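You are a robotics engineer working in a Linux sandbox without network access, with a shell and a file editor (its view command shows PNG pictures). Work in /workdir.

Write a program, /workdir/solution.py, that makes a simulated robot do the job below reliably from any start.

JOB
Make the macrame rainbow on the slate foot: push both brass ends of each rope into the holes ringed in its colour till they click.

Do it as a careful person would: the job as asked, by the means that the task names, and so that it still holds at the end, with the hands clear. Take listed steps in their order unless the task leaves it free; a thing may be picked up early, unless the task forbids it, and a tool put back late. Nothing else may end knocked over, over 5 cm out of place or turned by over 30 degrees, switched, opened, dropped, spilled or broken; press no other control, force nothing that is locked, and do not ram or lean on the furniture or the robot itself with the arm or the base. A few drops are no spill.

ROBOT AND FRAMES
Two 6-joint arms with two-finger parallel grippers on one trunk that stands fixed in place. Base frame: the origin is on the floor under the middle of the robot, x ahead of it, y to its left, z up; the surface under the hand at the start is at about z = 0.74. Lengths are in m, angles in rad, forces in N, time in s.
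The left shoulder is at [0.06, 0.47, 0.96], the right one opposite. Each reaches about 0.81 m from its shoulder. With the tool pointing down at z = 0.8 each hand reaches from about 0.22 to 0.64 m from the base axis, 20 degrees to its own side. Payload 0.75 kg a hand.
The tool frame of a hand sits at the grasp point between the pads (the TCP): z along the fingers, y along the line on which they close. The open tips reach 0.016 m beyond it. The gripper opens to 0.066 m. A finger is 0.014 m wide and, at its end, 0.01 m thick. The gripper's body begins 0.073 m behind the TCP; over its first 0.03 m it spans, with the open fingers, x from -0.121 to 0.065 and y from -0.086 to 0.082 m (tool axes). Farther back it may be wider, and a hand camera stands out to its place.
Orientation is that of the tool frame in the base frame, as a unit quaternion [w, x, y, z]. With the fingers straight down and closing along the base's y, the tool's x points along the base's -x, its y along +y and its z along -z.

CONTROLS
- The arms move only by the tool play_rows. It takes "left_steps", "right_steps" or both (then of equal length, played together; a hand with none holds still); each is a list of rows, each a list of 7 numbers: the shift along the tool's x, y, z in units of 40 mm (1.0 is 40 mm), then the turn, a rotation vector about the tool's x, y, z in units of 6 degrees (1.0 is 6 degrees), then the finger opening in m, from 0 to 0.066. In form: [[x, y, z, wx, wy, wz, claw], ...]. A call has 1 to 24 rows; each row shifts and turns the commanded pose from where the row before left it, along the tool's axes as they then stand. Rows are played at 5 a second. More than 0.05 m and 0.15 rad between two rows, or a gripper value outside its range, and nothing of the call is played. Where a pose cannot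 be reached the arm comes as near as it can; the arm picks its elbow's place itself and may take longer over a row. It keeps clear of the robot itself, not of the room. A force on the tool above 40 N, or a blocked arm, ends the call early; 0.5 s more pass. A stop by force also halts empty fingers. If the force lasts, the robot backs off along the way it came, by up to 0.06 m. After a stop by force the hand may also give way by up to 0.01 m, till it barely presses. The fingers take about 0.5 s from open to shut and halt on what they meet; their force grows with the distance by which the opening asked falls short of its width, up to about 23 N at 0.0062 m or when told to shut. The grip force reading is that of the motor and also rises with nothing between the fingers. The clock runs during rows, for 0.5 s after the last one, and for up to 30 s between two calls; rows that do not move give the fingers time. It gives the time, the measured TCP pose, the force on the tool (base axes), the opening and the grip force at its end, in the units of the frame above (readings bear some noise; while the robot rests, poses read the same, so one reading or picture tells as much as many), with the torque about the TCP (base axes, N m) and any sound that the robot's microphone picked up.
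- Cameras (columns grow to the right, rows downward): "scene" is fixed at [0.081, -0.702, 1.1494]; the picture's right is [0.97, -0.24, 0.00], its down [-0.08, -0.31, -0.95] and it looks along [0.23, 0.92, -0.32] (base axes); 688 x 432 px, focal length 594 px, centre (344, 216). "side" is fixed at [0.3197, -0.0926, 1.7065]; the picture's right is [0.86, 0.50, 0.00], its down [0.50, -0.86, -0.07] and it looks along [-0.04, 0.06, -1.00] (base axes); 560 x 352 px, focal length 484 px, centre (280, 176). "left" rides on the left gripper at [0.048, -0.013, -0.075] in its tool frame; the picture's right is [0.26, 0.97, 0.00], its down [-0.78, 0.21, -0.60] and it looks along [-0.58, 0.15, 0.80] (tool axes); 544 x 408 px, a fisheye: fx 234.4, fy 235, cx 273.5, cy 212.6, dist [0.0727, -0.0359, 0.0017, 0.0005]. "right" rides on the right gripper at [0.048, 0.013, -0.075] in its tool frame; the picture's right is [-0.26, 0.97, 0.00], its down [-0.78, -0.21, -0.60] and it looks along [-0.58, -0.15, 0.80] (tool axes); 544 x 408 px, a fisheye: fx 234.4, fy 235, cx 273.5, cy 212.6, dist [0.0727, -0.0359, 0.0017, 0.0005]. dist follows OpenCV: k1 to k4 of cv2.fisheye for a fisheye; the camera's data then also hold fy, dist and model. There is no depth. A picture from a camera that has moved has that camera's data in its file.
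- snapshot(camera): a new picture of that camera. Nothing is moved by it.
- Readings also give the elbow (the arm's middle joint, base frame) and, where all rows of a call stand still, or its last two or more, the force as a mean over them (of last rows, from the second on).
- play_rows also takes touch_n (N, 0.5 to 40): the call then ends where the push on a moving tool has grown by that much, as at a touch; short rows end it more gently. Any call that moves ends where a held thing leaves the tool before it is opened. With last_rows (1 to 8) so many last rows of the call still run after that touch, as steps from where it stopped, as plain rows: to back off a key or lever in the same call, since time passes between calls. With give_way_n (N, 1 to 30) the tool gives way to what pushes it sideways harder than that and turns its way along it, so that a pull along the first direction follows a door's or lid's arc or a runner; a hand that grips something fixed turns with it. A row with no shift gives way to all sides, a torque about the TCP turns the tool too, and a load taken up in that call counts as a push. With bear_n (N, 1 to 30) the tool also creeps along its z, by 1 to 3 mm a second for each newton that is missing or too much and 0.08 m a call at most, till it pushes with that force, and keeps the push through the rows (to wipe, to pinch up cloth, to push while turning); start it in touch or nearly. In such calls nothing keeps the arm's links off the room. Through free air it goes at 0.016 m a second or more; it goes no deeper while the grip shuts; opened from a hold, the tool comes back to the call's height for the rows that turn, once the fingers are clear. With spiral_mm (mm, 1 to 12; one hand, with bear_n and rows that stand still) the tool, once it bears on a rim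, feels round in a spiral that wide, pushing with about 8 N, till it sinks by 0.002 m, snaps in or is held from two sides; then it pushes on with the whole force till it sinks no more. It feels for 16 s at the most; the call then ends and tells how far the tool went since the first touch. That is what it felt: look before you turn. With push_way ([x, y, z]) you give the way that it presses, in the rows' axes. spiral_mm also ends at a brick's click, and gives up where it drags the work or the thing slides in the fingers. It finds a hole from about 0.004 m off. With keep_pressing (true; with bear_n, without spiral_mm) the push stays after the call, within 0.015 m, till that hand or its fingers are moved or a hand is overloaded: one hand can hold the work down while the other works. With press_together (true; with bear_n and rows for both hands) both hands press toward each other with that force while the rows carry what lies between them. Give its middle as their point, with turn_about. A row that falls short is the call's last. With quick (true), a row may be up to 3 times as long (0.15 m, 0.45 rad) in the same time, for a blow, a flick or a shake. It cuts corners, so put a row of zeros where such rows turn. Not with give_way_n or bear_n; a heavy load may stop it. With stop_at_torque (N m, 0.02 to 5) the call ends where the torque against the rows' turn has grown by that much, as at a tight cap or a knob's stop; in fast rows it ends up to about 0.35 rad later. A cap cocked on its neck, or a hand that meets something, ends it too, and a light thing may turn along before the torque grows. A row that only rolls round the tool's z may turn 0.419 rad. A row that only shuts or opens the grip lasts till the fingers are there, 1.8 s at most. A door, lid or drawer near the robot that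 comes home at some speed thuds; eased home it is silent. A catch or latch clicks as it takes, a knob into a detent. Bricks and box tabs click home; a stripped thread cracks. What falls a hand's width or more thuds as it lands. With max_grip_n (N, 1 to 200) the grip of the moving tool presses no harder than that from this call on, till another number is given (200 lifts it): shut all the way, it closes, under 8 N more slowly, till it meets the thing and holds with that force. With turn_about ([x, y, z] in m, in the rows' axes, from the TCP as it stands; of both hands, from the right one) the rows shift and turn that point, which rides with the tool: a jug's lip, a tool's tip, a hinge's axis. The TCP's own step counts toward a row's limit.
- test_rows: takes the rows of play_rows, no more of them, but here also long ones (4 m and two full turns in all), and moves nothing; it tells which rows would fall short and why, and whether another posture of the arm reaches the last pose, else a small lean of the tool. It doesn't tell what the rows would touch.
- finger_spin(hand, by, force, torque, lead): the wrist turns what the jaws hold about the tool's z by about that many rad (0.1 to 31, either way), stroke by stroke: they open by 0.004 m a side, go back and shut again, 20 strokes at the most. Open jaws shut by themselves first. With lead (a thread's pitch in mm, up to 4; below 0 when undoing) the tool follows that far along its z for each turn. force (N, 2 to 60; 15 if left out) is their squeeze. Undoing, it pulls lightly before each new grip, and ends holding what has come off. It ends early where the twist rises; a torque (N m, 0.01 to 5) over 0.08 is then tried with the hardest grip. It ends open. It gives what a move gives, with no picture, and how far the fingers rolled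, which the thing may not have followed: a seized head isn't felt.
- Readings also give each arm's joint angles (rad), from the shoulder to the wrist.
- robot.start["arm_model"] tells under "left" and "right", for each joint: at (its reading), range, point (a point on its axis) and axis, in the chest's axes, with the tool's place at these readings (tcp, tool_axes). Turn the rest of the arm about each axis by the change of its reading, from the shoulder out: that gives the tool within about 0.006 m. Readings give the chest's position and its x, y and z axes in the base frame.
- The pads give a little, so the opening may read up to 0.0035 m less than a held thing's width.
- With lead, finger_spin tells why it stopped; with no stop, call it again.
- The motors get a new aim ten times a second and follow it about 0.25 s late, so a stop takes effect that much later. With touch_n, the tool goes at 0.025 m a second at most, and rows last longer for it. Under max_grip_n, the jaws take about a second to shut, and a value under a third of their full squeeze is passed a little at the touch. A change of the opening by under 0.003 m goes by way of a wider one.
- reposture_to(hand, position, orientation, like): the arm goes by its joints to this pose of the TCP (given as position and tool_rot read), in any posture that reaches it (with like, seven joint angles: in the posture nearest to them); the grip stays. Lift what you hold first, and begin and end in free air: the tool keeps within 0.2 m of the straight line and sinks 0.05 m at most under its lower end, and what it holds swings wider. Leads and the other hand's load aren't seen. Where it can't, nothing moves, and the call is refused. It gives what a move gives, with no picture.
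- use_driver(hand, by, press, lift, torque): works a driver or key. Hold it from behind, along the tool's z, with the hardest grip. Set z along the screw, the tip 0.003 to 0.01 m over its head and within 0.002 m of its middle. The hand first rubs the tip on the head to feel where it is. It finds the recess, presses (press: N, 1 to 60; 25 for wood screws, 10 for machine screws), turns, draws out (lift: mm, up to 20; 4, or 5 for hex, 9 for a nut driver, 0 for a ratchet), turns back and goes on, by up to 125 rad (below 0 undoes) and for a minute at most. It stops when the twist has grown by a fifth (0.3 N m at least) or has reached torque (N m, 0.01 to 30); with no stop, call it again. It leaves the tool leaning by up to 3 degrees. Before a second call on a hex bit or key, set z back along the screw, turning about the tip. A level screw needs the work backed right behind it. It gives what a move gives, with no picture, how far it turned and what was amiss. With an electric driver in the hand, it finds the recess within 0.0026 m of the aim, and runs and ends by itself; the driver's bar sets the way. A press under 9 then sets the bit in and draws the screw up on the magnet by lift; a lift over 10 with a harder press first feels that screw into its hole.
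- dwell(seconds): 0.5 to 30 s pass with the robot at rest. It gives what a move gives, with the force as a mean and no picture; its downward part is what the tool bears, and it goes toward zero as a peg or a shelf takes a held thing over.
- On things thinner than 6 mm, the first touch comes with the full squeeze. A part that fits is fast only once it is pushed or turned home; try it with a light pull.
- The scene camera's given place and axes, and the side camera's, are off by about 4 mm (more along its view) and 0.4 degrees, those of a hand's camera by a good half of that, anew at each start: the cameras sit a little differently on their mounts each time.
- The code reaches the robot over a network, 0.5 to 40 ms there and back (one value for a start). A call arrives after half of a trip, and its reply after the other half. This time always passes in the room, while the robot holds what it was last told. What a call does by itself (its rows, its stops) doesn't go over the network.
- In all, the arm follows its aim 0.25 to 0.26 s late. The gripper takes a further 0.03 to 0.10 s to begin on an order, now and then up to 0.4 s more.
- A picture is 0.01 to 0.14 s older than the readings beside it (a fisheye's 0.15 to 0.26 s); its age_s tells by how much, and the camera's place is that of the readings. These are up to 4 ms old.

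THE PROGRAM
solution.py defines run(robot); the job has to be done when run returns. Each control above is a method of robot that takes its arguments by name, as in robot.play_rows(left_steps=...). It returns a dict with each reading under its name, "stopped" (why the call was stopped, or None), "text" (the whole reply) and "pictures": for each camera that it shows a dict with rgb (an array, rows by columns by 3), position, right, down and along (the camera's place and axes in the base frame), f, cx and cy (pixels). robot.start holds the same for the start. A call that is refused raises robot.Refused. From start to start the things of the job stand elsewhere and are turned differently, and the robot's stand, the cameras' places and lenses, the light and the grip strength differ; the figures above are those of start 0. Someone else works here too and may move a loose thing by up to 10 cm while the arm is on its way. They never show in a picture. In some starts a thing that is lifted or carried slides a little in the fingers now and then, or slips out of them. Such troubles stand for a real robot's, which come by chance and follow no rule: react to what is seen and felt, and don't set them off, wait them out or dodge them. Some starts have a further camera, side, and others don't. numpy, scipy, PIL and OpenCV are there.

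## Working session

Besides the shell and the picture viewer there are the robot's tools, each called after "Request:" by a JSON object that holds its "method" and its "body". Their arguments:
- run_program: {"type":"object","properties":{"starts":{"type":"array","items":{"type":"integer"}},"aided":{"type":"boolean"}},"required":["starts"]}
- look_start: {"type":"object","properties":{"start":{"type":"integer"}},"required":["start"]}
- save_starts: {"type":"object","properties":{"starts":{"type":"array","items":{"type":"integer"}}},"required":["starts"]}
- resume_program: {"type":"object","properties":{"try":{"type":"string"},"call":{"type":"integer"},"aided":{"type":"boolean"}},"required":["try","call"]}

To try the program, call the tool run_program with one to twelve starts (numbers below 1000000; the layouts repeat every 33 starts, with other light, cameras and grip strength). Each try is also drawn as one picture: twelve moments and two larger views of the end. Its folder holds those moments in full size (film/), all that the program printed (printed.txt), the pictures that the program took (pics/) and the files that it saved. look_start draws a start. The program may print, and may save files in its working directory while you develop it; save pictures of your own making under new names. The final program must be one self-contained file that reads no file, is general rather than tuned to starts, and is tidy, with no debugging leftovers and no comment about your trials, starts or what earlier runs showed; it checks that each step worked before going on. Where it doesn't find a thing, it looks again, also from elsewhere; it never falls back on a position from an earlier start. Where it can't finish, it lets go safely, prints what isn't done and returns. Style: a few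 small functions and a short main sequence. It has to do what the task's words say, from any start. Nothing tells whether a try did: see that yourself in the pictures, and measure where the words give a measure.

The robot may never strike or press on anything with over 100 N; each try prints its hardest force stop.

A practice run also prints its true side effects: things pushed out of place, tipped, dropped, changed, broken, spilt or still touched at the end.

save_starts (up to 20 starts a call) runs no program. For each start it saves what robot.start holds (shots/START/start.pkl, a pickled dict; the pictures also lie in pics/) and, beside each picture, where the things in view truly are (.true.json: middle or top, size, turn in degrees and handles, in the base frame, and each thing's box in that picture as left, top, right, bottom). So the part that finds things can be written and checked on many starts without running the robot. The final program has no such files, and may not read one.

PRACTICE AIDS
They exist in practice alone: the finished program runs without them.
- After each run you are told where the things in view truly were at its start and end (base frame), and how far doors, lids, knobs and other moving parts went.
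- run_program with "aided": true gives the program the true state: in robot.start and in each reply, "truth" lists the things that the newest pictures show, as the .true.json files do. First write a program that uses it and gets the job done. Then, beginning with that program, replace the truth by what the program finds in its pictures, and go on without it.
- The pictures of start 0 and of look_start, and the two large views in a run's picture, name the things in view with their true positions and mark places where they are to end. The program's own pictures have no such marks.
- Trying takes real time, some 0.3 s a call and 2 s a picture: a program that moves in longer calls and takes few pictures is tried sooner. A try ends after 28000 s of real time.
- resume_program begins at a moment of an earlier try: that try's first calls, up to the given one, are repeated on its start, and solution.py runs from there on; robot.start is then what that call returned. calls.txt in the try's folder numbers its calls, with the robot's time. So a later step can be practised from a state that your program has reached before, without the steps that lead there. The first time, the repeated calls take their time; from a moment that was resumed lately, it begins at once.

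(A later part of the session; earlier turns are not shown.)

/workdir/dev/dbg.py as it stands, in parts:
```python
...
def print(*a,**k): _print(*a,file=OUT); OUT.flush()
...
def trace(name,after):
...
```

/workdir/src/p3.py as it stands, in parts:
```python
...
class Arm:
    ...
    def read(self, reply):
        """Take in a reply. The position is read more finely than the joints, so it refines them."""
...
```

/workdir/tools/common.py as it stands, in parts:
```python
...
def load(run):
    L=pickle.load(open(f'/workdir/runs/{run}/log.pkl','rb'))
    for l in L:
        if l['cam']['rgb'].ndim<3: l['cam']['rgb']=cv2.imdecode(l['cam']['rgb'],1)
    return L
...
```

```bash
cd /workdir; ls; ls runs 2>/dev/null | tail -30; cat tools/sheet.py; cat tools/replay.py; cat mk.sh; cat dev/dbg.py
```

```text
__pycache__
dev
final_037.py
final_067.py
final_068.py
jam.sh
jam2.sh
jam3.sh
mk.sh
pics
rs.sh
runs
shots
solution.py
src
src_bak_024
src_bak_028
src_bak_029
src_bak_030
src_bak_031
src_bak_032
src_bak_033
src_bak_035
src_bak_036
src_bak_053
src_bak_058
src_bak_059
src_bak_061
src_bak_064
src_bak_067
src_bak_068
start0
tools
view
067_start806
067_start807
067_start808
067_start809
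067_start810
067_start811
069_start812
069_start813
069_start814
069_start815
069_start816
069_start817
069_start818
069_start819
069_start820
069_start821
069_start822
069_start823
070_start824
070_start825
070_start826
070_start827
070_start828
070_start829
070_start830
070_start831
070_start832
070_start833
070_start834
070_start835
import sys,glob,cv2,numpy as np,os
# sheet.py cols width RUN first last step
c,w,r,a,b,s=sys.argv[1:7]; c=int(c); w=int(w)
fs=sorted(glob.glob(f'/workdir/runs/{r}/pics/*right*.png'),key=lambda f:int(f.split('/')[-1].split('_')[0]))
idx=range(int(a),int(b),int(s)) if len(sys.argv)==7 else map(int,sys.argv[7].split(','))
ims=[]
for i in idx:
    im=cv2.imread(fs[i])[::-1,::-1].copy(); im=cv2.resize(im,(w,w*3//4),interpolation=cv2.INTER_AREA)
    cv2.putText(im,f'{i}',(3,16),0,0.55,(0,255,0),2); ims.append(im)
while len(ims)%c: ims.append(0*ims[0])
cv2.imwrite('/workdir/view/a.png',np.vstack([np.hstack(ims[i:i+c]) for i in range(0,len(ims),c)])); print(len(fs))
exec(open('/workdir/tools/common.py').read())
import json
def replay(run,upto=999):
    """views of a run without a log (wide-open pictures only)"""
    start=pickle.load(open(f'/workdir/shots/{run.split("start")[1]}/start.pkl','rb'))
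    class R: pass
    r=R(); r.start=start; arm=Arm(r); V={}
    for i,f in enumerate(sorted(glob.glob(f'/workdir/runs/{run}/pics/*right.png'),key=lambda f:int(f.split('/')[-1].split('_')[0]))[:upto]):
        if i==0: continue
        p=json.load(open(f[:-3]+'json')); p['rgb']=cv2.imread(f)[...,::-1].copy()
        cam=pose(p['position'],Rotation.from_matrix(np.column_stack([p[w] for w in('right','down','along')])).as_matrix())
        tool=cam@np.linalg.inv(arm.calibration.mount)
        v=View(p,tool,arm.calibration.mount,0.066)
        px=v.pixels(to_world(tool,np.vstack([finger_points(0.02,s) for s in(-1,1)])))
        if np.mean(sample(p['rgb'][...,1].astype(np.float32),px)<85)>0.8: continue
        opts=[]
        for w in (1,-1):
            q=inverse(tool,w)
            if q is None: continue
            a=copy.copy(arm); a.calibration=copy.deepcopy(arm.calibration); a.q=q; a.width=0.066
            a.robot=R(); a.robot.snapshot=lambda camera:{'pictures':{'right':p}}
            x0=a.calibration.x.copy(); v=a.look()
            opts.append((np.linalg.norm((a.calibration.x-x0)[:18])-0.002*(w==1),w,a,v))
        _,w,arm,v=min(opts,key=lambda o:o[0]); V[i]=v; v.foot=arm.calibration.foot()
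    arm.room=Room(arm.calibration)
    return arm,V
#!/bin/bash
# usage: mk.sh True|False [extra python line]
cd /workdir; (cat src/p?.py; echo; echo "AIDED=$1"; cat dev/dbg.py; echo "$2") > solution.py; python -m py_compile solution.py && echo built


# ======== debugging (never in the final program)
import pickle,time,traceback,sys
np.set_printoptions(precision=4,suppress=True,linewidth=200)
LOG=[]; G={'stop':None}; OUT=open('trace.txt','w')
_print=print
def print(*a,**k): _print(*a,file=OUT); OUT.flush()
class Done(BaseException): pass
class Spy:
    def __init__(s,robot): s.r=robot; s.start=robot.start; s.Refused=robot.Refused; s.t=0; s.n=0; s.truth=robot.start.get('truth')
    def __getattr__(s,k):
        f=getattr(s.r,k)
        def g(**kw):
            try: r=f(**kw)
            except s.Refused as e: print('   [%d] REFUSED'%s.n,k,e); raise
            s.n+=1; s.t=r.get('time_s',s.t)
            if k=='snapshot': s.truth=r.get('truth')
            ex={a:b for a,b in r.items() if b and not a.startswith(('left','right_','chest','right j','text','head','time','truth','pict','stops so'))}
            if 'bear_n' in kw: print('   [%d] bear F %s z %.4f'%(s.n,r['right_ft_force'],r['right_position'][2]))
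            if ex: print('   [%d %.1f %s]'%(s.n,s.t,k),str(ex)[:200])
            return r
        return g
def say(*a): r=G['robot']; print('[%d %.0fs v%d]'%(r.n,r.t,len(LOG)-1),*a)
_read=Arm.read
def read(s,r): s.force=np.array(r['right_ft_force']); return _read(s,r)
Arm.read=read
_sight=Calibration.sight_foot
def sight(s,v): v.rings=_sight(s,v); return v.rings
Calibration.sight_foot=sight
_look=Arm.look
def look(s):
    G['arm']=s; before=s.calibration.x[18:].copy()
    v=_look(s); c=s.calibration
    v.truth=s.robot.truth; v.index=len(LOG)
    cam=dict(v.picture); cam['rgb']=cv2.imencode('.png',cam['rgb'])[1]
    LOG.append(dict(cam=cam,pose=v.pose,seat=c.seat(),op=s.width,foot=c.foot(),card=s.room.card,truth=s.robot.truth,q=s.q,tool=s.tool,rings=getattr(v,'rings',0),call=s.robot.n,t=s.robot.t,x=c.x.copy(),seated={k:set(x) for k,x in s.room.seated.items()},fn=[f.name for f in traceback.extract_stack()[-5:-1]]))
    if before[0] and np.linalg.norm(before[:2]-c.x[18:20])>0.012: say('FOOT MOVED',before,c.x[18:])
    for t in v.truth or []:
        if 'slate' in t['name']: G['foot']=t
    return v
Arm.look=look
def trace(name,after):
    f=globals()[name]
    def g(*a,**k):
        t=time.time(); r=f(*a,**k); m=after(r,*a)
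        if m is not None: say(name,m,'(%.1fs)'%(time.time()-t))
        G['n']=G.get('n',0)+(name=='recover')
        if G['n']>=G.get('max',3) or G['stop'] and G['stop'](name): raise Done
        return r
    globals()[name]=g
def onfoot(p): return to_local(G['arm'].calibration.foot(),p)
def mm(p): return (np.asarray(p)*1000).round(1)
def _hold(r,arm,held,*a):
    LOG[-1].update(held=(r.centre,r.axis),guess=(held.centre,held.axis))
    tip=onfoot(to_world(arm.tool,r.tip()))
    return 'c %s ang %.1f yaw %.1f fit %.2f tip %s rings %s F %s w %.4f'%(mm(r.centre),np.degrees(np.arctan2(r.axis[0],r.axis[2])),np.degrees(r.axis[1]),r.score,mm(tip),LOG[-1]['rings'],arm.force.round(0),arm.width)
trace('check_hold',_hold)
def _ends(r,room,views,colour):
    LOG[-1]['survey']=[v.index for v in views]
    return colour+' '+' '.join('%.2f@%s%s'%(p.score,mm(p.centre).round(),p.axis.round(1)) for p in r)
trace('loose_ends',_ends)
def _g(g): return 'cost %.2f at %s (foot %s) ax %s z %s op %.3f'%(g.cost,mm(g.plug.centre).round(),mm(onfoot(g.plug.centre)).round(),g.plug.axis.round(2),g.tool[:3,2].round(2),g.opening)+' y%.1f'%(1000*g.plug.seen_from(g.tool).centre[1])
trace('plan_grasp',lambda r,*a:'none' if r is None else _g(r)+' wrist %d'%r.wrist)
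trace('plan_drag',lambda r,*a:'none' if r is None else _g(r[0])+' wrist %d shift %s n%d'%(r[0].wrist,mm(r[1][-1][:3,3]-r[0].tool[:3,3]),len(r[1])))
trace('plan_rehang',lambda r,*a:'none' if r is None else _g(r[0])+' wrist %d shift %s'%(r[0].wrist,mm(r[1][-1][:3,3]-r[0].tool[:3,3])))
trace('sidestep',lambda r,v,p,s:'%.1f score %.2f'%(1000*r@s,score_plug([v],p)))
trace('rope_in_the_way',lambda r,*a:r)
trace('withdraw',lambda r,arm,held:'depth %.1f'%(1000*pin_depth(arm,r)))
trace('press_again',lambda r,*a:'OK')
trace('bends_left',lambda r,*a:str(r))
trace('crosses_on_top',lambda r,*a:r or None)
trace('drag_clear',lambda r,*a:'done')
trace('pick_up',lambda r,arm,*a:'held %s ang %.0f fit %.2f w %.4f'%(mm(r.centre),np.degrees(np.arctan2(r.axis[0],r.axis[2])),r.score,arm.width))
trace('survey_foot',lambda r,arm:'foot %s card %s'%(arm.calibration.x[18:],None if arm.room.card is None else arm.room.card[:2,[3,0]].T.round(2).tolist()))
trace('carry_first',lambda r,arm,held,side:'heading %.0f side %d'%(np.degrees(r-arm.calibration.x[-1]),side))
trace('carry_second',lambda r,arm,*a:'heading %.0f'%(np.degrees(r-arm.calibration.x[-1])))
trace('push_home',lambda r,*a:'OK')
trace('recover',lambda r,arm:'opening %.3f'%arm.width)
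trace('inspect',lambda r,arm:arm.room.seated)
trace('press',lambda r,arm,held:'%s depth %.1f'%(arm.clicked,1000*pin_depth(arm,held)))
trace('resists_pull',lambda r,arm:None if r else 'NOT HELD')
trace('enter_hole',lambda r,arm,h,s,hd,p:'probe %.1f depth %.1f tip %s'%(p*1000,1000*pin_depth(arm,r),mm(onfoot(to_world(arm.tool,r.tip())))))
def mtrace(name):
    f=getattr(Arm,name)
    def g(s,tool,*a,**k):
        r=f(s,tool,*a,**k); d=twist_between(tool,s.tool)
        if traceback.extract_stack()[-2].name!='settle': say('    ',name,'miss',mm(s.tool[:3,3]-tool[:3,3]),np.degrees(d[3:]).round(1),'F',s.force.round(0))
        return r
    setattr(Arm,name,g)
mtrace('glide'); mtrace('settle')
trace('refine_plug',lambda r,views,p,*a:'moved %s score %.2f close %.2f'%(mm(r.centre-p.centre),r.score,score_plug(views[-1:],r)) if traceback.extract_stack()[-3].name=='pick_up' else None)
_clear=Arm.path_is_clear
def clear(s,stops,room,give):
    r=_clear(s,stops,room,give)
    if r and room<0.02: say('tight route',room,give)
    return r
Arm.path_is_clear=clear
_run=run
def run(robot):
    G['robot']=Spy(robot)
    try: _run(G['robot'])
    except Done: pass
    except Exception: traceback.print_exc(file=OUT)
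    finally:
        pickle.dump(LOG,open('log.pkl','wb')); print('RSS',__import__('resource').getrusage(0).ru_maxrss//1024); print('SEATED',G['arm'].room.seated); _print('SEATED',G['arm'].room.seated); OUT.close()
```

```bash
cd /workdir; cat runs/070_start829/printed.txt; python tools/sheet.py 5 380 070_start829 76 116 2; ls runs/070_start829
```

```text
blue rope: the pin did not go home
blue rope: no loose end can be gripped
blue rope: no loose end can be gripped
blue rope: no loose end can be gripped
blue rope: no loose end can be gripped
blue rope: no loose end can be gripped
blue rope: no loose end can be gripped
blue rope: no loose end can be gripped
blue rope: no loose end can be gripped
blue rope: no loose end can be gripped
blue rope: no loose end can be gripped
blue rope: no loose end can be gripped
blue rope: no loose end can be gripped
blue rope: no loose end can be gripped
Not done: 2 end(s) of the blue rope are not plugged in.
191
calls.txt
film
film.png
pics
printed.txt
solution.py
```

View /workdir/view/a.png

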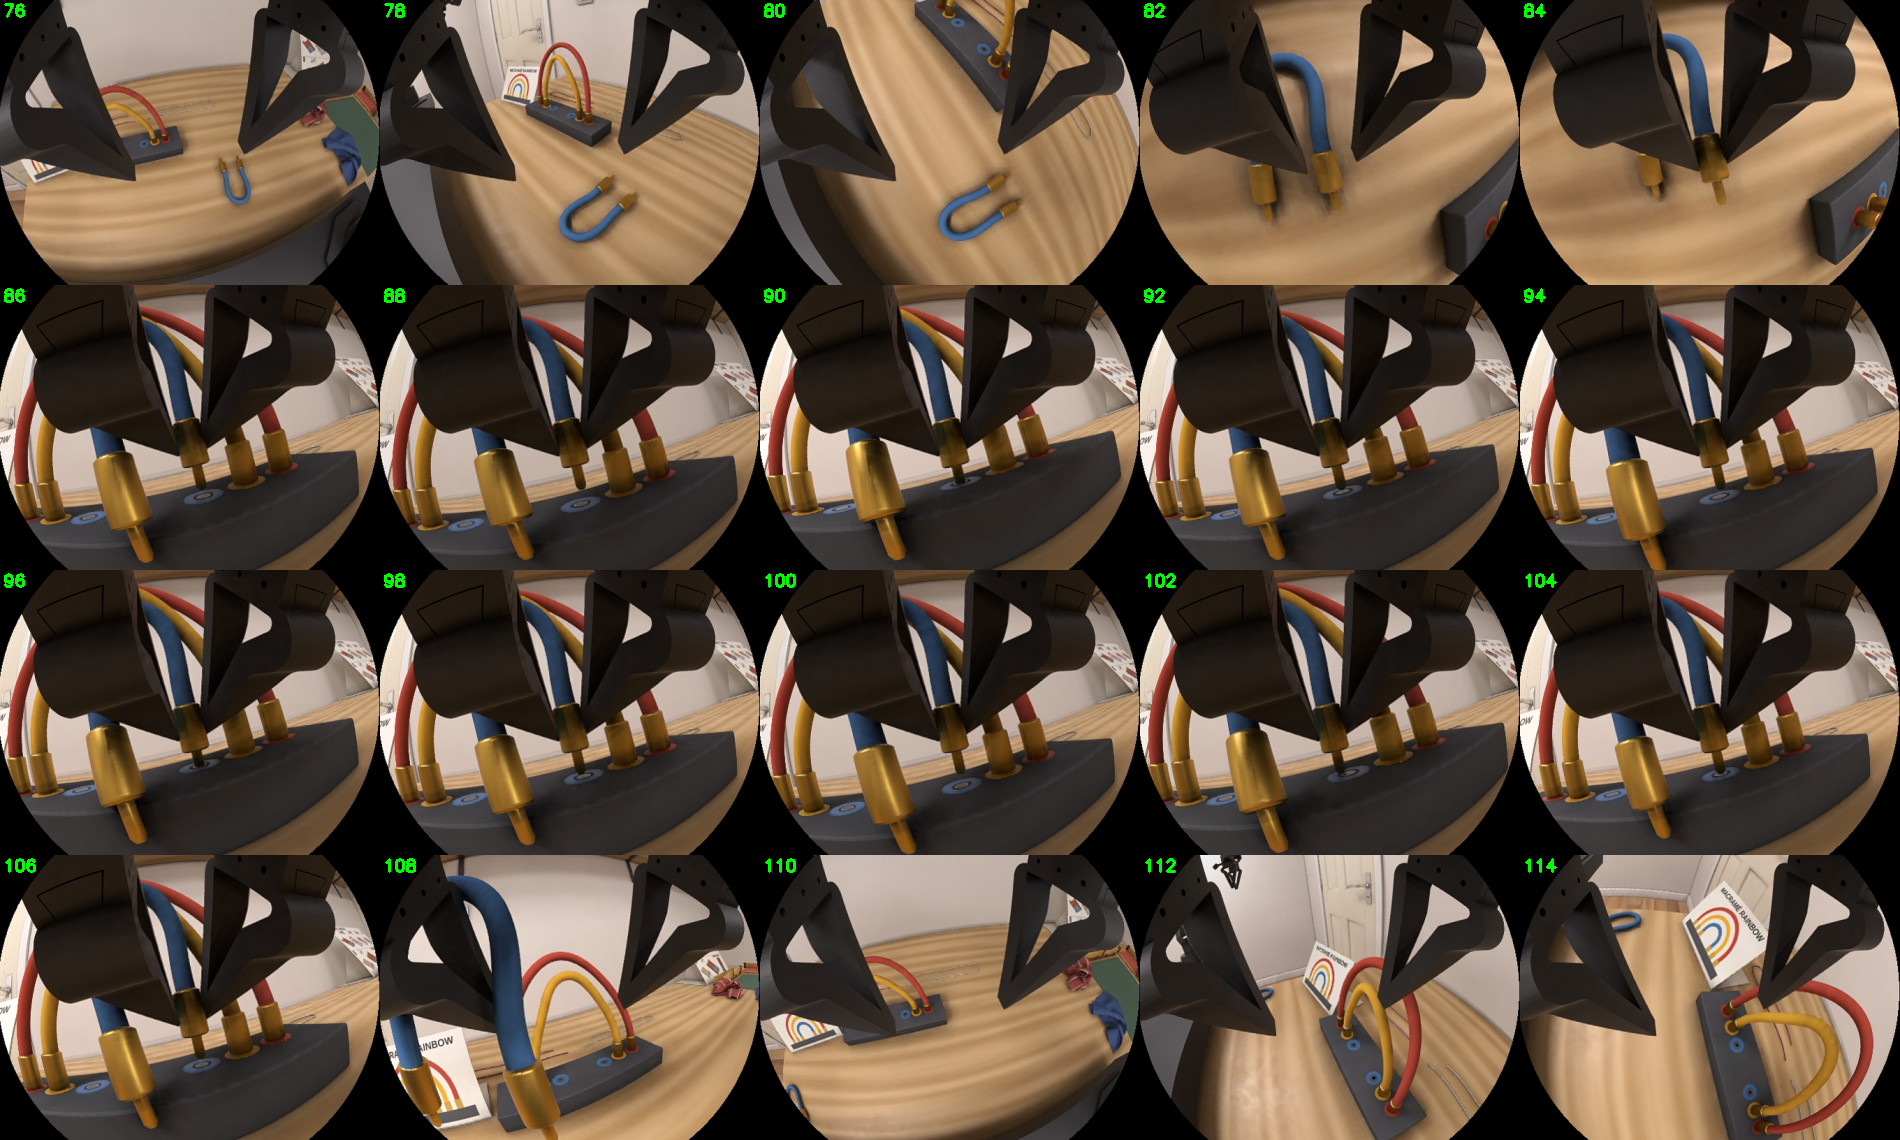

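```bash
cd /workdir; cat > tools/zoom.py <<'E'
import sys,glob,cv2,numpy as np
r=sys.argv[1]; idx=list(map(int,sys.argv[2].split(','))); x0,y0,x1,y1=map(int,sys.argv[3].split(',')); k=float(sys.argv[4]); c=int(sys.argv[5])
fs=sorted(glob.glob(f'/workdir/runs/{r}/pics/*right*.png'),key=lambda f:int(f.split('/')[-1].split('_')[0]))
ims=[]
for i in idx:
    im=cv2.imread(fs[i])[::-1,::-1][y0:y1,x0:x1].copy(); im=cv2.resize(im,None,fx=k,fy=k,interpolation=cv2.INTER_CUBIC)
    im=(255*(im/255.)**0.7).astype(np.uint8)
    cv2.putText(im,f'{i}',(3,16),0,0.55,(0,255,0),2); ims.append(im)
while len(ims)%c: ims.append(0*ims[0])
cv2.imwrite('/workdir/view/a.png',np.vstack([np.hstack(ims[i:i+c]) for i in range(0,len(ims),c)]))
E
python tools/zoom.py 070_start829 86,87,88,89,90,91,92,93,94,95,96,97,98,99,100,101,102,103,104,105,106,107 240,220,330,330 2.6 8; grep -n "" runs/070_start829/calls.txt | sed -n 1,3p; grep -n "snapshot" runs/070_start829/calls.txt | sed -n 86,109p
```

```text
1:1 2.6 s play_rows
2:2 2.6 s snapshot
3:3 4.1 s reposture_to
471:471 584.7 s snapshot
479:479 594.1 s snapshot
489:489 608.3 s snapshot
497:497 618.1 s snapshot
508:508 633.0 s snapshot
513:513 638.5 s snapshot
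517:517 643.0 s snapshot
528:528 657.8 s snapshot
533:533 663.4 s snapshot
541:541 673.1 s snapshot
552:552 687.6 s snapshot
557:557 693.5 s snapshot
563:563 700.8 s snapshot
574:574 715.2 s snapshot
580:580 722.6 s snapshot
586:586 730.0 s snapshot
597:597 745.4 s snapshot
602:602 751.1 s snapshot
608:608 758.3 s snapshot
619:619 773.1 s snapshot
623:623 777.3 s snapshot
634:634 793.3 s snapshot
637:637 795.5 s snapshot
642:642 801.9 s snapshot
```

View /workdir/view/a.png

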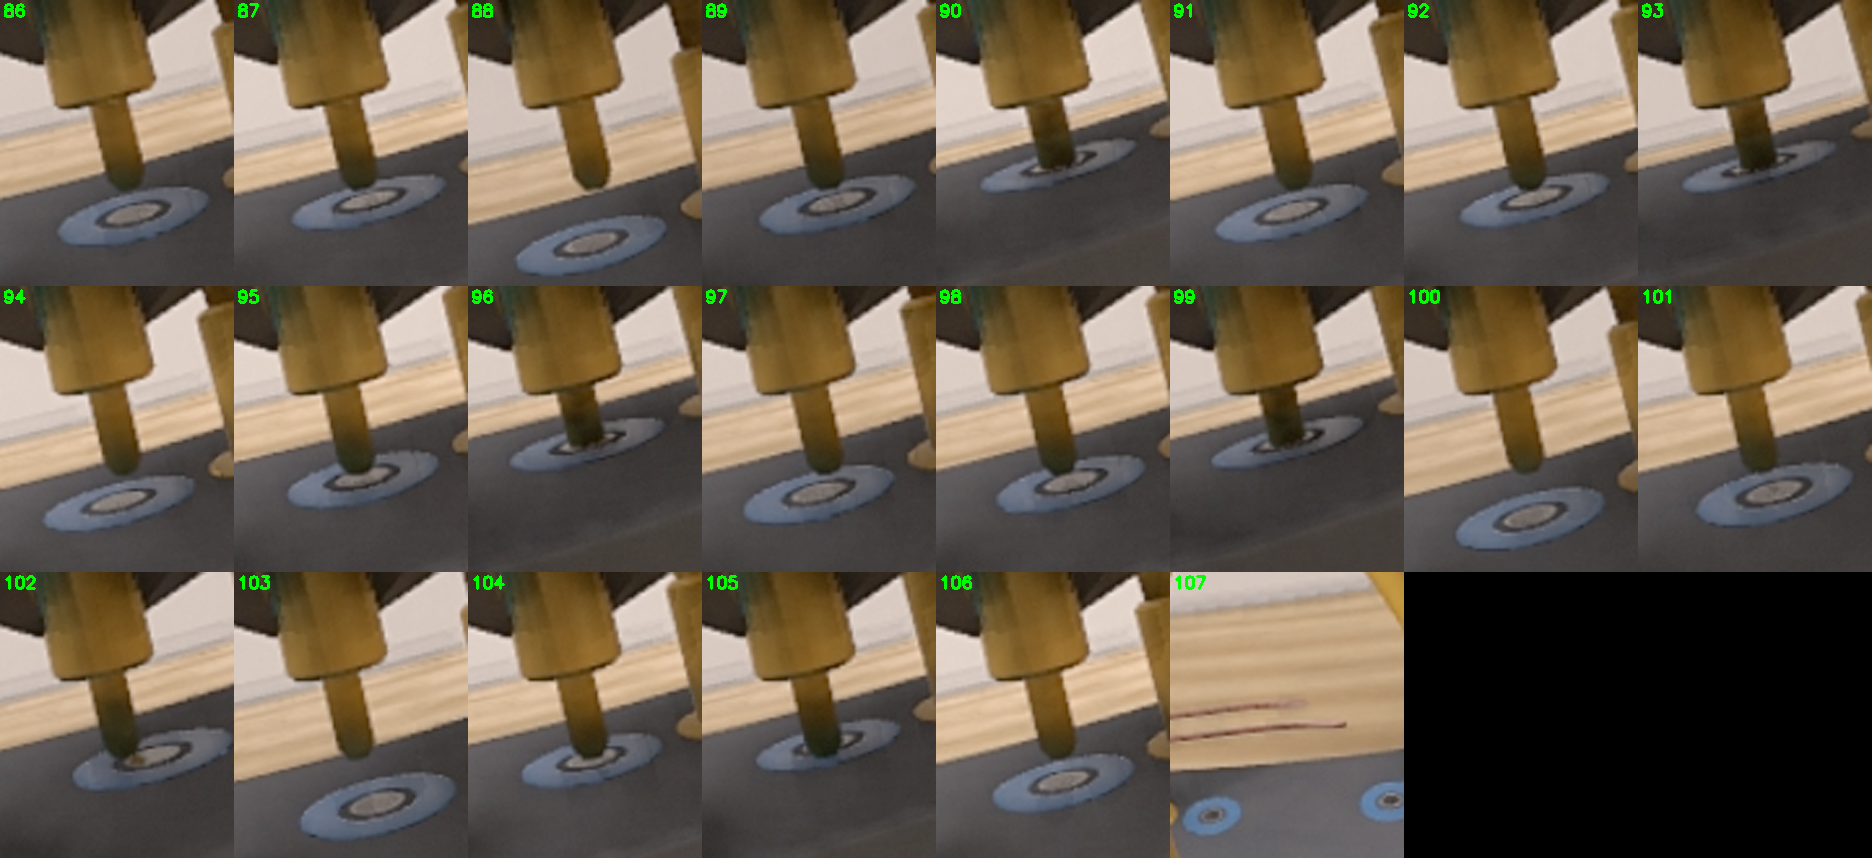

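```bash
cd /workdir; ls runs/070_start829/film; python tools/zoom.py 070_start829 89,90,92,93,101,102 60,60,460,408 1.55 3; python - <<'E'
import json,glob,numpy as np
fs=sorted(glob.glob('/workdir/runs/070_start829/pics/*right*.json'),key=lambda f:int(f.split('/')[-1].split('_')[0]))
for i in range(85,109):
    p=json.load(open(fs[i])); print(i,np.round(p['position'],4),np.round(p['along'],3),np.round(p['right'],3))
E
```

```text
00_0s.png
01_45s.png
02_84s.png
03_122s.png
04_172s.png
05_238s.png
06_385s.png
07_532s.png
08_692s.png
09_808s.png
10_947s.png
11_1079s.png
85 [ 0.3076 -0.0918  0.8074] [ 0.969 -0.184  0.163] [0.134 0.952 0.275]
86 [ 0.3921 -0.0914  0.8003] [ 0.976 -0.182  0.119] [0.144 0.951 0.274]
87 [ 0.3928 -0.0913  0.7938] [ 0.971 -0.182  0.156] [0.134 0.951 0.277]
88 [ 0.391  -0.0931  0.7999] [ 0.968 -0.196  0.157] [0.148 0.95  0.274]
89 [ 0.3943 -0.0911  0.7962] [ 0.974 -0.184  0.131] [0.142 0.951 0.275]
90 [ 0.3945 -0.09    0.7873] [ 0.965 -0.212  0.156] [0.159 0.941 0.297]
91 [ 0.392  -0.0914  0.7958] [ 0.967 -0.209  0.147] [0.16  0.944 0.288]
92 [ 0.3904 -0.0913  0.7946] [ 0.971 -0.186  0.148] [0.139 0.95  0.28 ]
93 [ 0.3935 -0.0908  0.7865] [ 0.965 -0.205  0.164] [0.152 0.945 0.29 ]
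94 [ 0.3916 -0.0923  0.7956] [ 0.967 -0.203  0.155] [0.154 0.947 0.281]
95 [ 0.3929 -0.0905  0.7984] [ 0.978 -0.184  0.099] [0.152 0.952 0.267]
96 [ 0.3944 -0.0898  0.7906] [ 0.972 -0.206  0.114] [0.167 0.944 0.284]
97 [ 0.3923 -0.091   0.8001] [ 0.973 -0.204  0.104] [0.169 0.947 0.274]
98 [ 0.3911 -0.09    0.7991] [ 0.976 -0.188  0.107] [0.153 0.948 0.278]
99 [ 0.3934 -0.0902  0.7898] [ 0.971 -0.207  0.121] [0.165 0.942 0.292]
100 [ 0.3915 -0.0906  0.8031] [ 0.971 -0.209  0.113] [0.17  0.943 0.285]
101 [ 0.3964 -0.0901  0.8012] [ 0.978 -0.188  0.088] [0.157 0.949 0.274]
102 [ 0.3985 -0.0885  0.7953] [ 0.976 -0.187  0.112] [0.149 0.947 0.285]
103 [ 0.3962 -0.0905  0.8037] [ 0.977 -0.187  0.102] [0.153 0.949 0.275]
104 [ 0.3861 -0.0908  0.8009] [ 0.979 -0.182  0.088] [0.152 0.952 0.267]
105 [ 0.388  -0.0888  0.7966] [ 0.976 -0.196  0.097] [0.163 0.948 0.273]
106 [ 0.3866 -0.0895  0.8039] [ 0.976 -0.198  0.091] [0.167 0.947 0.274]
107 [ 0.288  -0.1032  0.9295] [ 0.971  0.154 -0.183] [-0.108  0.965  0.24 ]
108 [0.2968 0.005  0.9265] [ 0.919 -0.34  -0.201] [0.379 0.9   0.213]
```

View /workdir/view/a.png

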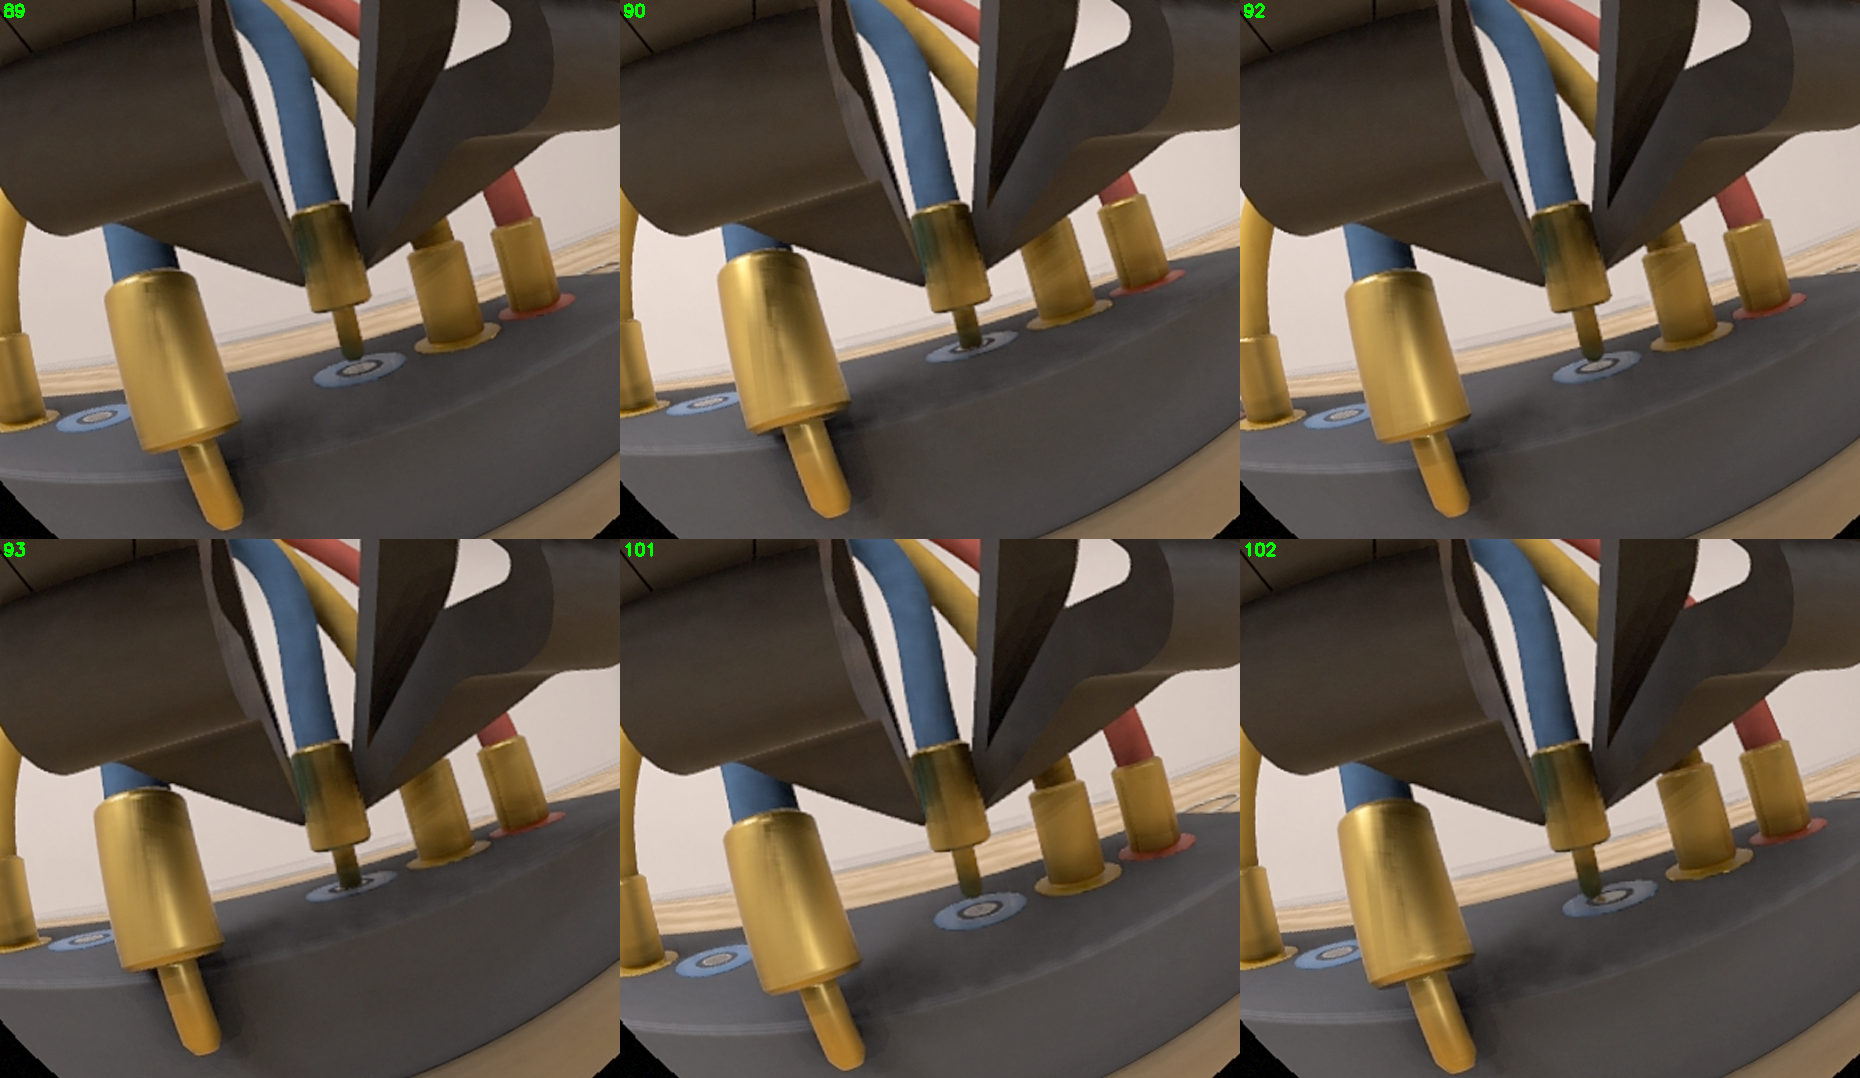

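```bash
cd /workdir; cat tools/common.py; ls runs/*/log.pkl | wc -l; ls runs/*/log.pkl | cut -d/ -f2 | cut -d_ -f1 | sort | uniq -c | tail -30; cat runs/070_start828/printed.txt | head -5; python tools/sheet.py 5 380 070_start828 4 24 1
```

```text
import pickle,time,sys,glob,os
exec(''.join(open(f).read() for f in sorted(glob.glob('/workdir/src/p?.py'))))
sys.path.insert(0,'/workdir/tools'); from mont import mont
np.set_printoptions(precision=3,suppress=True,linewidth=200)
def load(run):
    L=pickle.load(open(f'/workdir/runs/{run}/log.pkl','rb'))
    for l in L:
        if l['cam']['rgb'].ndim<3: l['cam']['rgb']=cv2.imdecode(l['cam']['rgb'],1)
    return L
def mkview(l):
    return View(l['cam'],l['pose']@np.linalg.inv(l['seat']),l['seat'],max(l['op'],0))
def truths(Ls,foot):
    """true plugs (centres in my frame) from log entries"""
    T={}; ft=None
    for l in Ls:
        for t in l['truth'] or []:
            if 'brass' in t['name']: T[(t['name'],tuple(np.round(t['centre'],2)))]=t
            if 'slate' in t['name']: ft=t
    Ft=pose(np.array(ft['centre'])+[0,0,0.016],turn(Z*np.radians((ft['yaw']+180)%180-90)))
    M=foot@np.linalg.inv(Ft)
    return [(t['name'].split()[0],to_world(M,np.array(t['centre'])),t['tilt']) for t in T.values()]
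def draw(v,plugs,im=None):
    im=v.picture['rgb'][...,::-1].copy() if im is None else im
    for p in plugs:
        a,b=v.pixels(np.array([p.centre-0.013*p.axis,p.tip()])); c={'red':(0,0,255),'blue':(255,80,0),'yellow':(0,255,0)}.get(p.colour,(255,255,255))
        cv2.line(im,tuple((a*4).astype(int)),tuple((b*4).astype(int)),c,1,cv2.LINE_AA,2); cv2.circle(im,tuple((b*4).astype(int)),6,c,-1,cv2.LINE_AA,2)
    return im
def arm_at(l):
    arm=Arm.__new__(Arm); c=Calibration(l['seat']@np.linalg.inv(twist(l['x'][6:12]))); c.x=l['x'].copy()
    arm.calibration=c; arm.room=Room(c); arm.room.card=l['card']; arm.room.seated={k:set(v) for k,v in l['seated'].items()}
    arm.q=l['q']; arm.opening=arm.width=0.066
    return arm
def gtxt(arm,g):
    if g is None: return 'none'
    return 'cost %.2f foot %s z %s op %.3f y%.1f w%d'%(g.cost,(1000*to_local(arm.calibration.foot(),g.plug.centre)).round(),g.tool[:3,2].round(2),g.opening,1000*g.plug.seen_from(g.tool).centre[1],g.wrist)
236
      1 016
      8 017
      1 018
      1 019
      1 020
      1 021
      1 022
      1 023
      4 024
      2 025
      4 027
     12 028
     12 029
     12 030
     11 031
     12 032
     12 033
     12 034
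     12 035
     12 036
     12 054
     12 057
     12 058
     12 059
     12 060
      8 061
      6 062
      8 063
     12 064
      4 066
red rope: no loose end can be gripped
red rope: no loose end can be gripped
red rope: the fingers closed on nothing, or on the wrong thing
red rope: the fingers closed on nothing, or on the wrong thing
red rope: no loose end can be gripped
152
```

View /workdir/view/a.png

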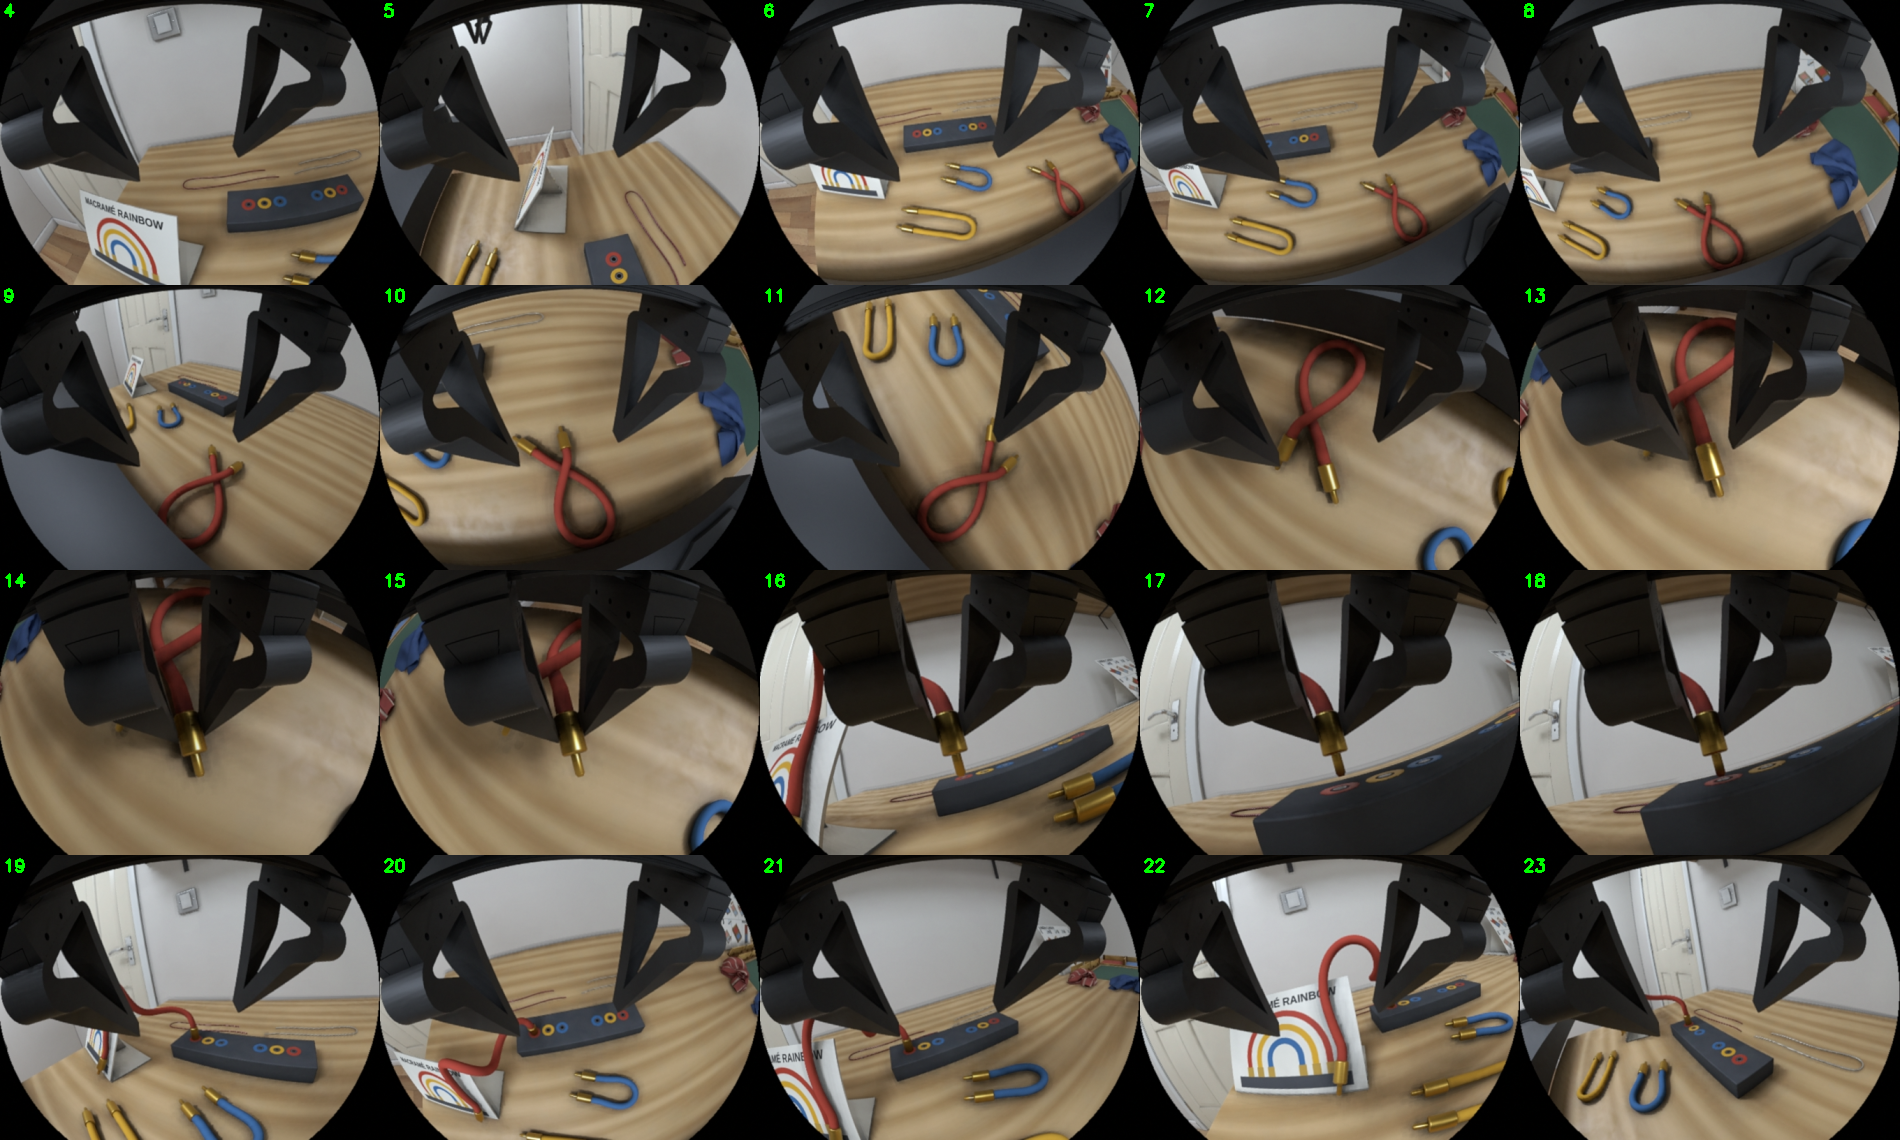

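```bash
cd /workdir; cat > tools/t80.py <<'E'
exec(open('/workdir/tools/common.py').read())
import re
from multiprocessing import Pool
def one(run):
    L=pickle.load(open(f'/workdir/runs/{run}/log.pkl','rb')); out=[]
    tr=open(f'/workdir/runs/{run}/trace.txt').read()
    for i,l in enumerate(L):
        if 'carry_first' in l['fn'] and 'held' in l:
            m=re.search(r'v%d\] carry_first heading (\S+) side (\S+)'%i,tr)
            cols=re.findall(r'v(\d+)\] loose_ends (\w+)',tr); 
            col=[c for c,s in l['seated'].items() if len(s)<2][0]
            if m: out.append(dict(run=run,i=i,l=l,side=int(m.group(2)),heading=float(m.group(1)),colour=col))
    return out
runs=[r.split('/')[-2] for r in sorted(glob.glob('/workdir/runs/*/log.pkl')) if int(r.split('/')[-2][:3])>=32]
with Pool(8) as p: R=sum(p.map(one,runs),[])
pickle.dump(R,open('/workdir/view/hang.pkl','wb')); print(len(R),collections.Counter((r['colour'],r['side']) for r in R))
E
nproc; python tools/t80.py
cat > tools/t81.py <<'E'
exec(open('/workdir/tools/common.py').read())
R=pickle.load(open('/workdir/view/hang.pkl','rb'))
col,side=sys.argv[1],int(sys.argv[2]); ims=[]
for k,r in enumerate(R):
    if r['colour']==col and r['side']==side:
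        im=cv2.imdecode(r['l']['cam']['rgb'],1)[::-1,::-1,::-1].copy(); im=cv2.resize(im,(236,177),interpolation=cv2.INTER_AREA)
        cv2.putText(im,f"{k} {int(r['run'].split('start')[1])%33}",(3,14),0,0.5,(0,255,0),2); ims.append(im)
ims=ims[-48:]
while len(ims)%8: ims.append(0*ims[0])
cv2.imwrite('/workdir/view/a.png',np.vstack([np.hstack(ims[i:i+8]) for i in range(0,len(ims),8)]))
E
python tools/t81.py red 1
```

```text
2
447 Counter({('red', 1): 110, ('blue', -1): 101, ('yellow', 1): 80, ('yellow', -1): 65, ('red', -1): 47, ('blue', 1): 44})
```

View /workdir/view/a.png

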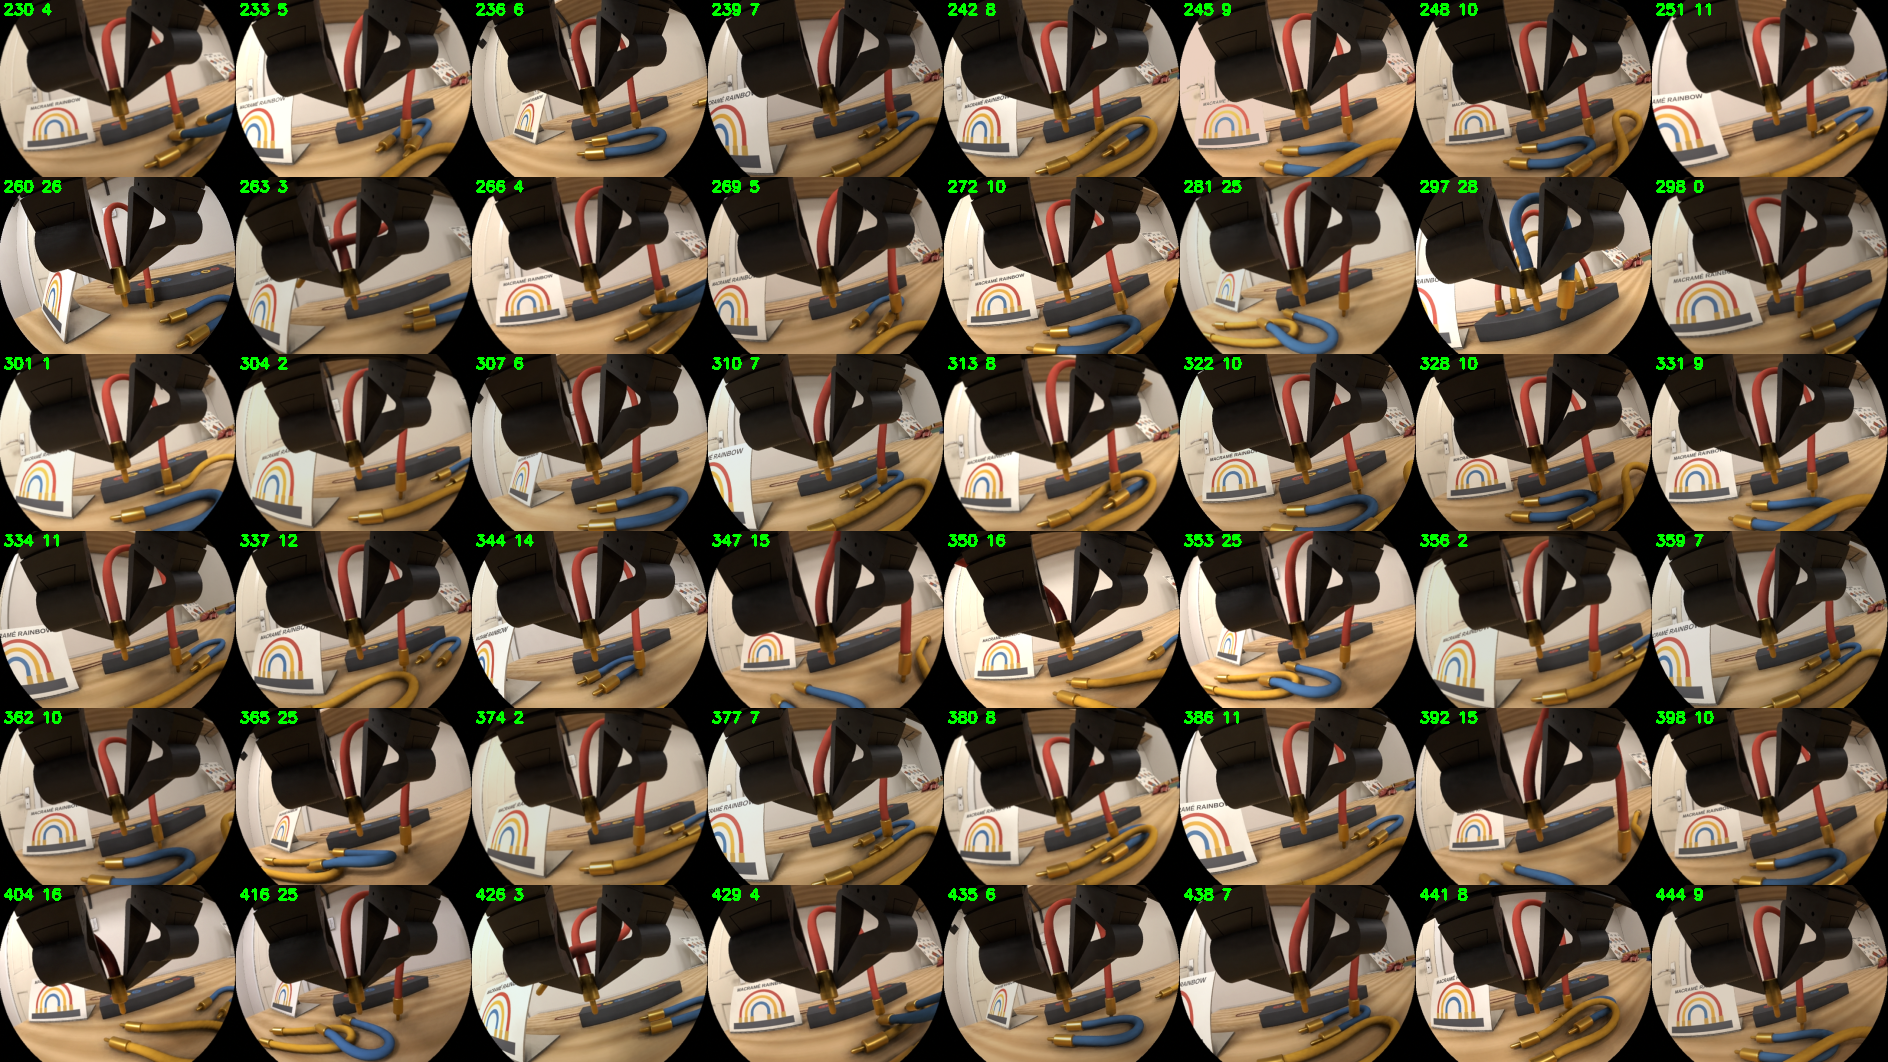

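```bash
cd /workdir; python - <<'E'
import pickle
R=pickle.load(open('view/hang.pkl','rb'))
for k in (350,404,263,426): print(k,R[k]['run'],R[k]['i'])
print([ (r['run'],r['i'],r['side']) for r in R if r['colour']=='red' and int(r['run'].split('start')[1])%33 in (3,16)])
E
cat tools/brief.sh; ls runs | awk -F'start' '{l=$2%33; if(l==3||l==16) print $0, l}' | tr '\n' ';'
```

```text
350 061_start610 29
404 064_start709 23
263 059_start531 15
426 064_start729 15
[('032_start3', 14, -1), ('033_start36', 20, 1), ('034_start16', 28, 1), ('034_start49', 28, 1), ('035_start69', 14, 1), ('036_start102', 21, -1), ('036_start82', 31, 1), ('054_start234', 21, -1), ('058_start267', 15, 1), ('059_start531', 15, 1), ('061_start610', 29, 1), ('064_start709', 23, 1), ('064_start729', 15, 1)]
#!/bin/bash
# key events of runs
for r in "$@"; do echo "#### $r"; grep -v "^$\|glide\|settle\|check_hold\|push_home OK\|survey_foot\|snap\|bear F" /workdir/runs/$r/trace.txt | sed -e 's/ ([0-9.]*s)$//; s/\[ /[/g; s/\. / /g; s/\.\]/]/g' | tr -s ' ' | cut -c1-170; done
017_start3 3;028_start16 16;028_start3 3;029_start16 16;029_start3 3;032_start3 3;033_start36 3;033_start49 16;034_start16 16;034_start49 16;035_start69 3;036_start102 3;036_start82 16;046_start102 3;054_start234 3;058_start267 3;059_start531 3;061_start610 16;064_start709 16;064_start729 3;067_start808 16;070_start828 3;
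```

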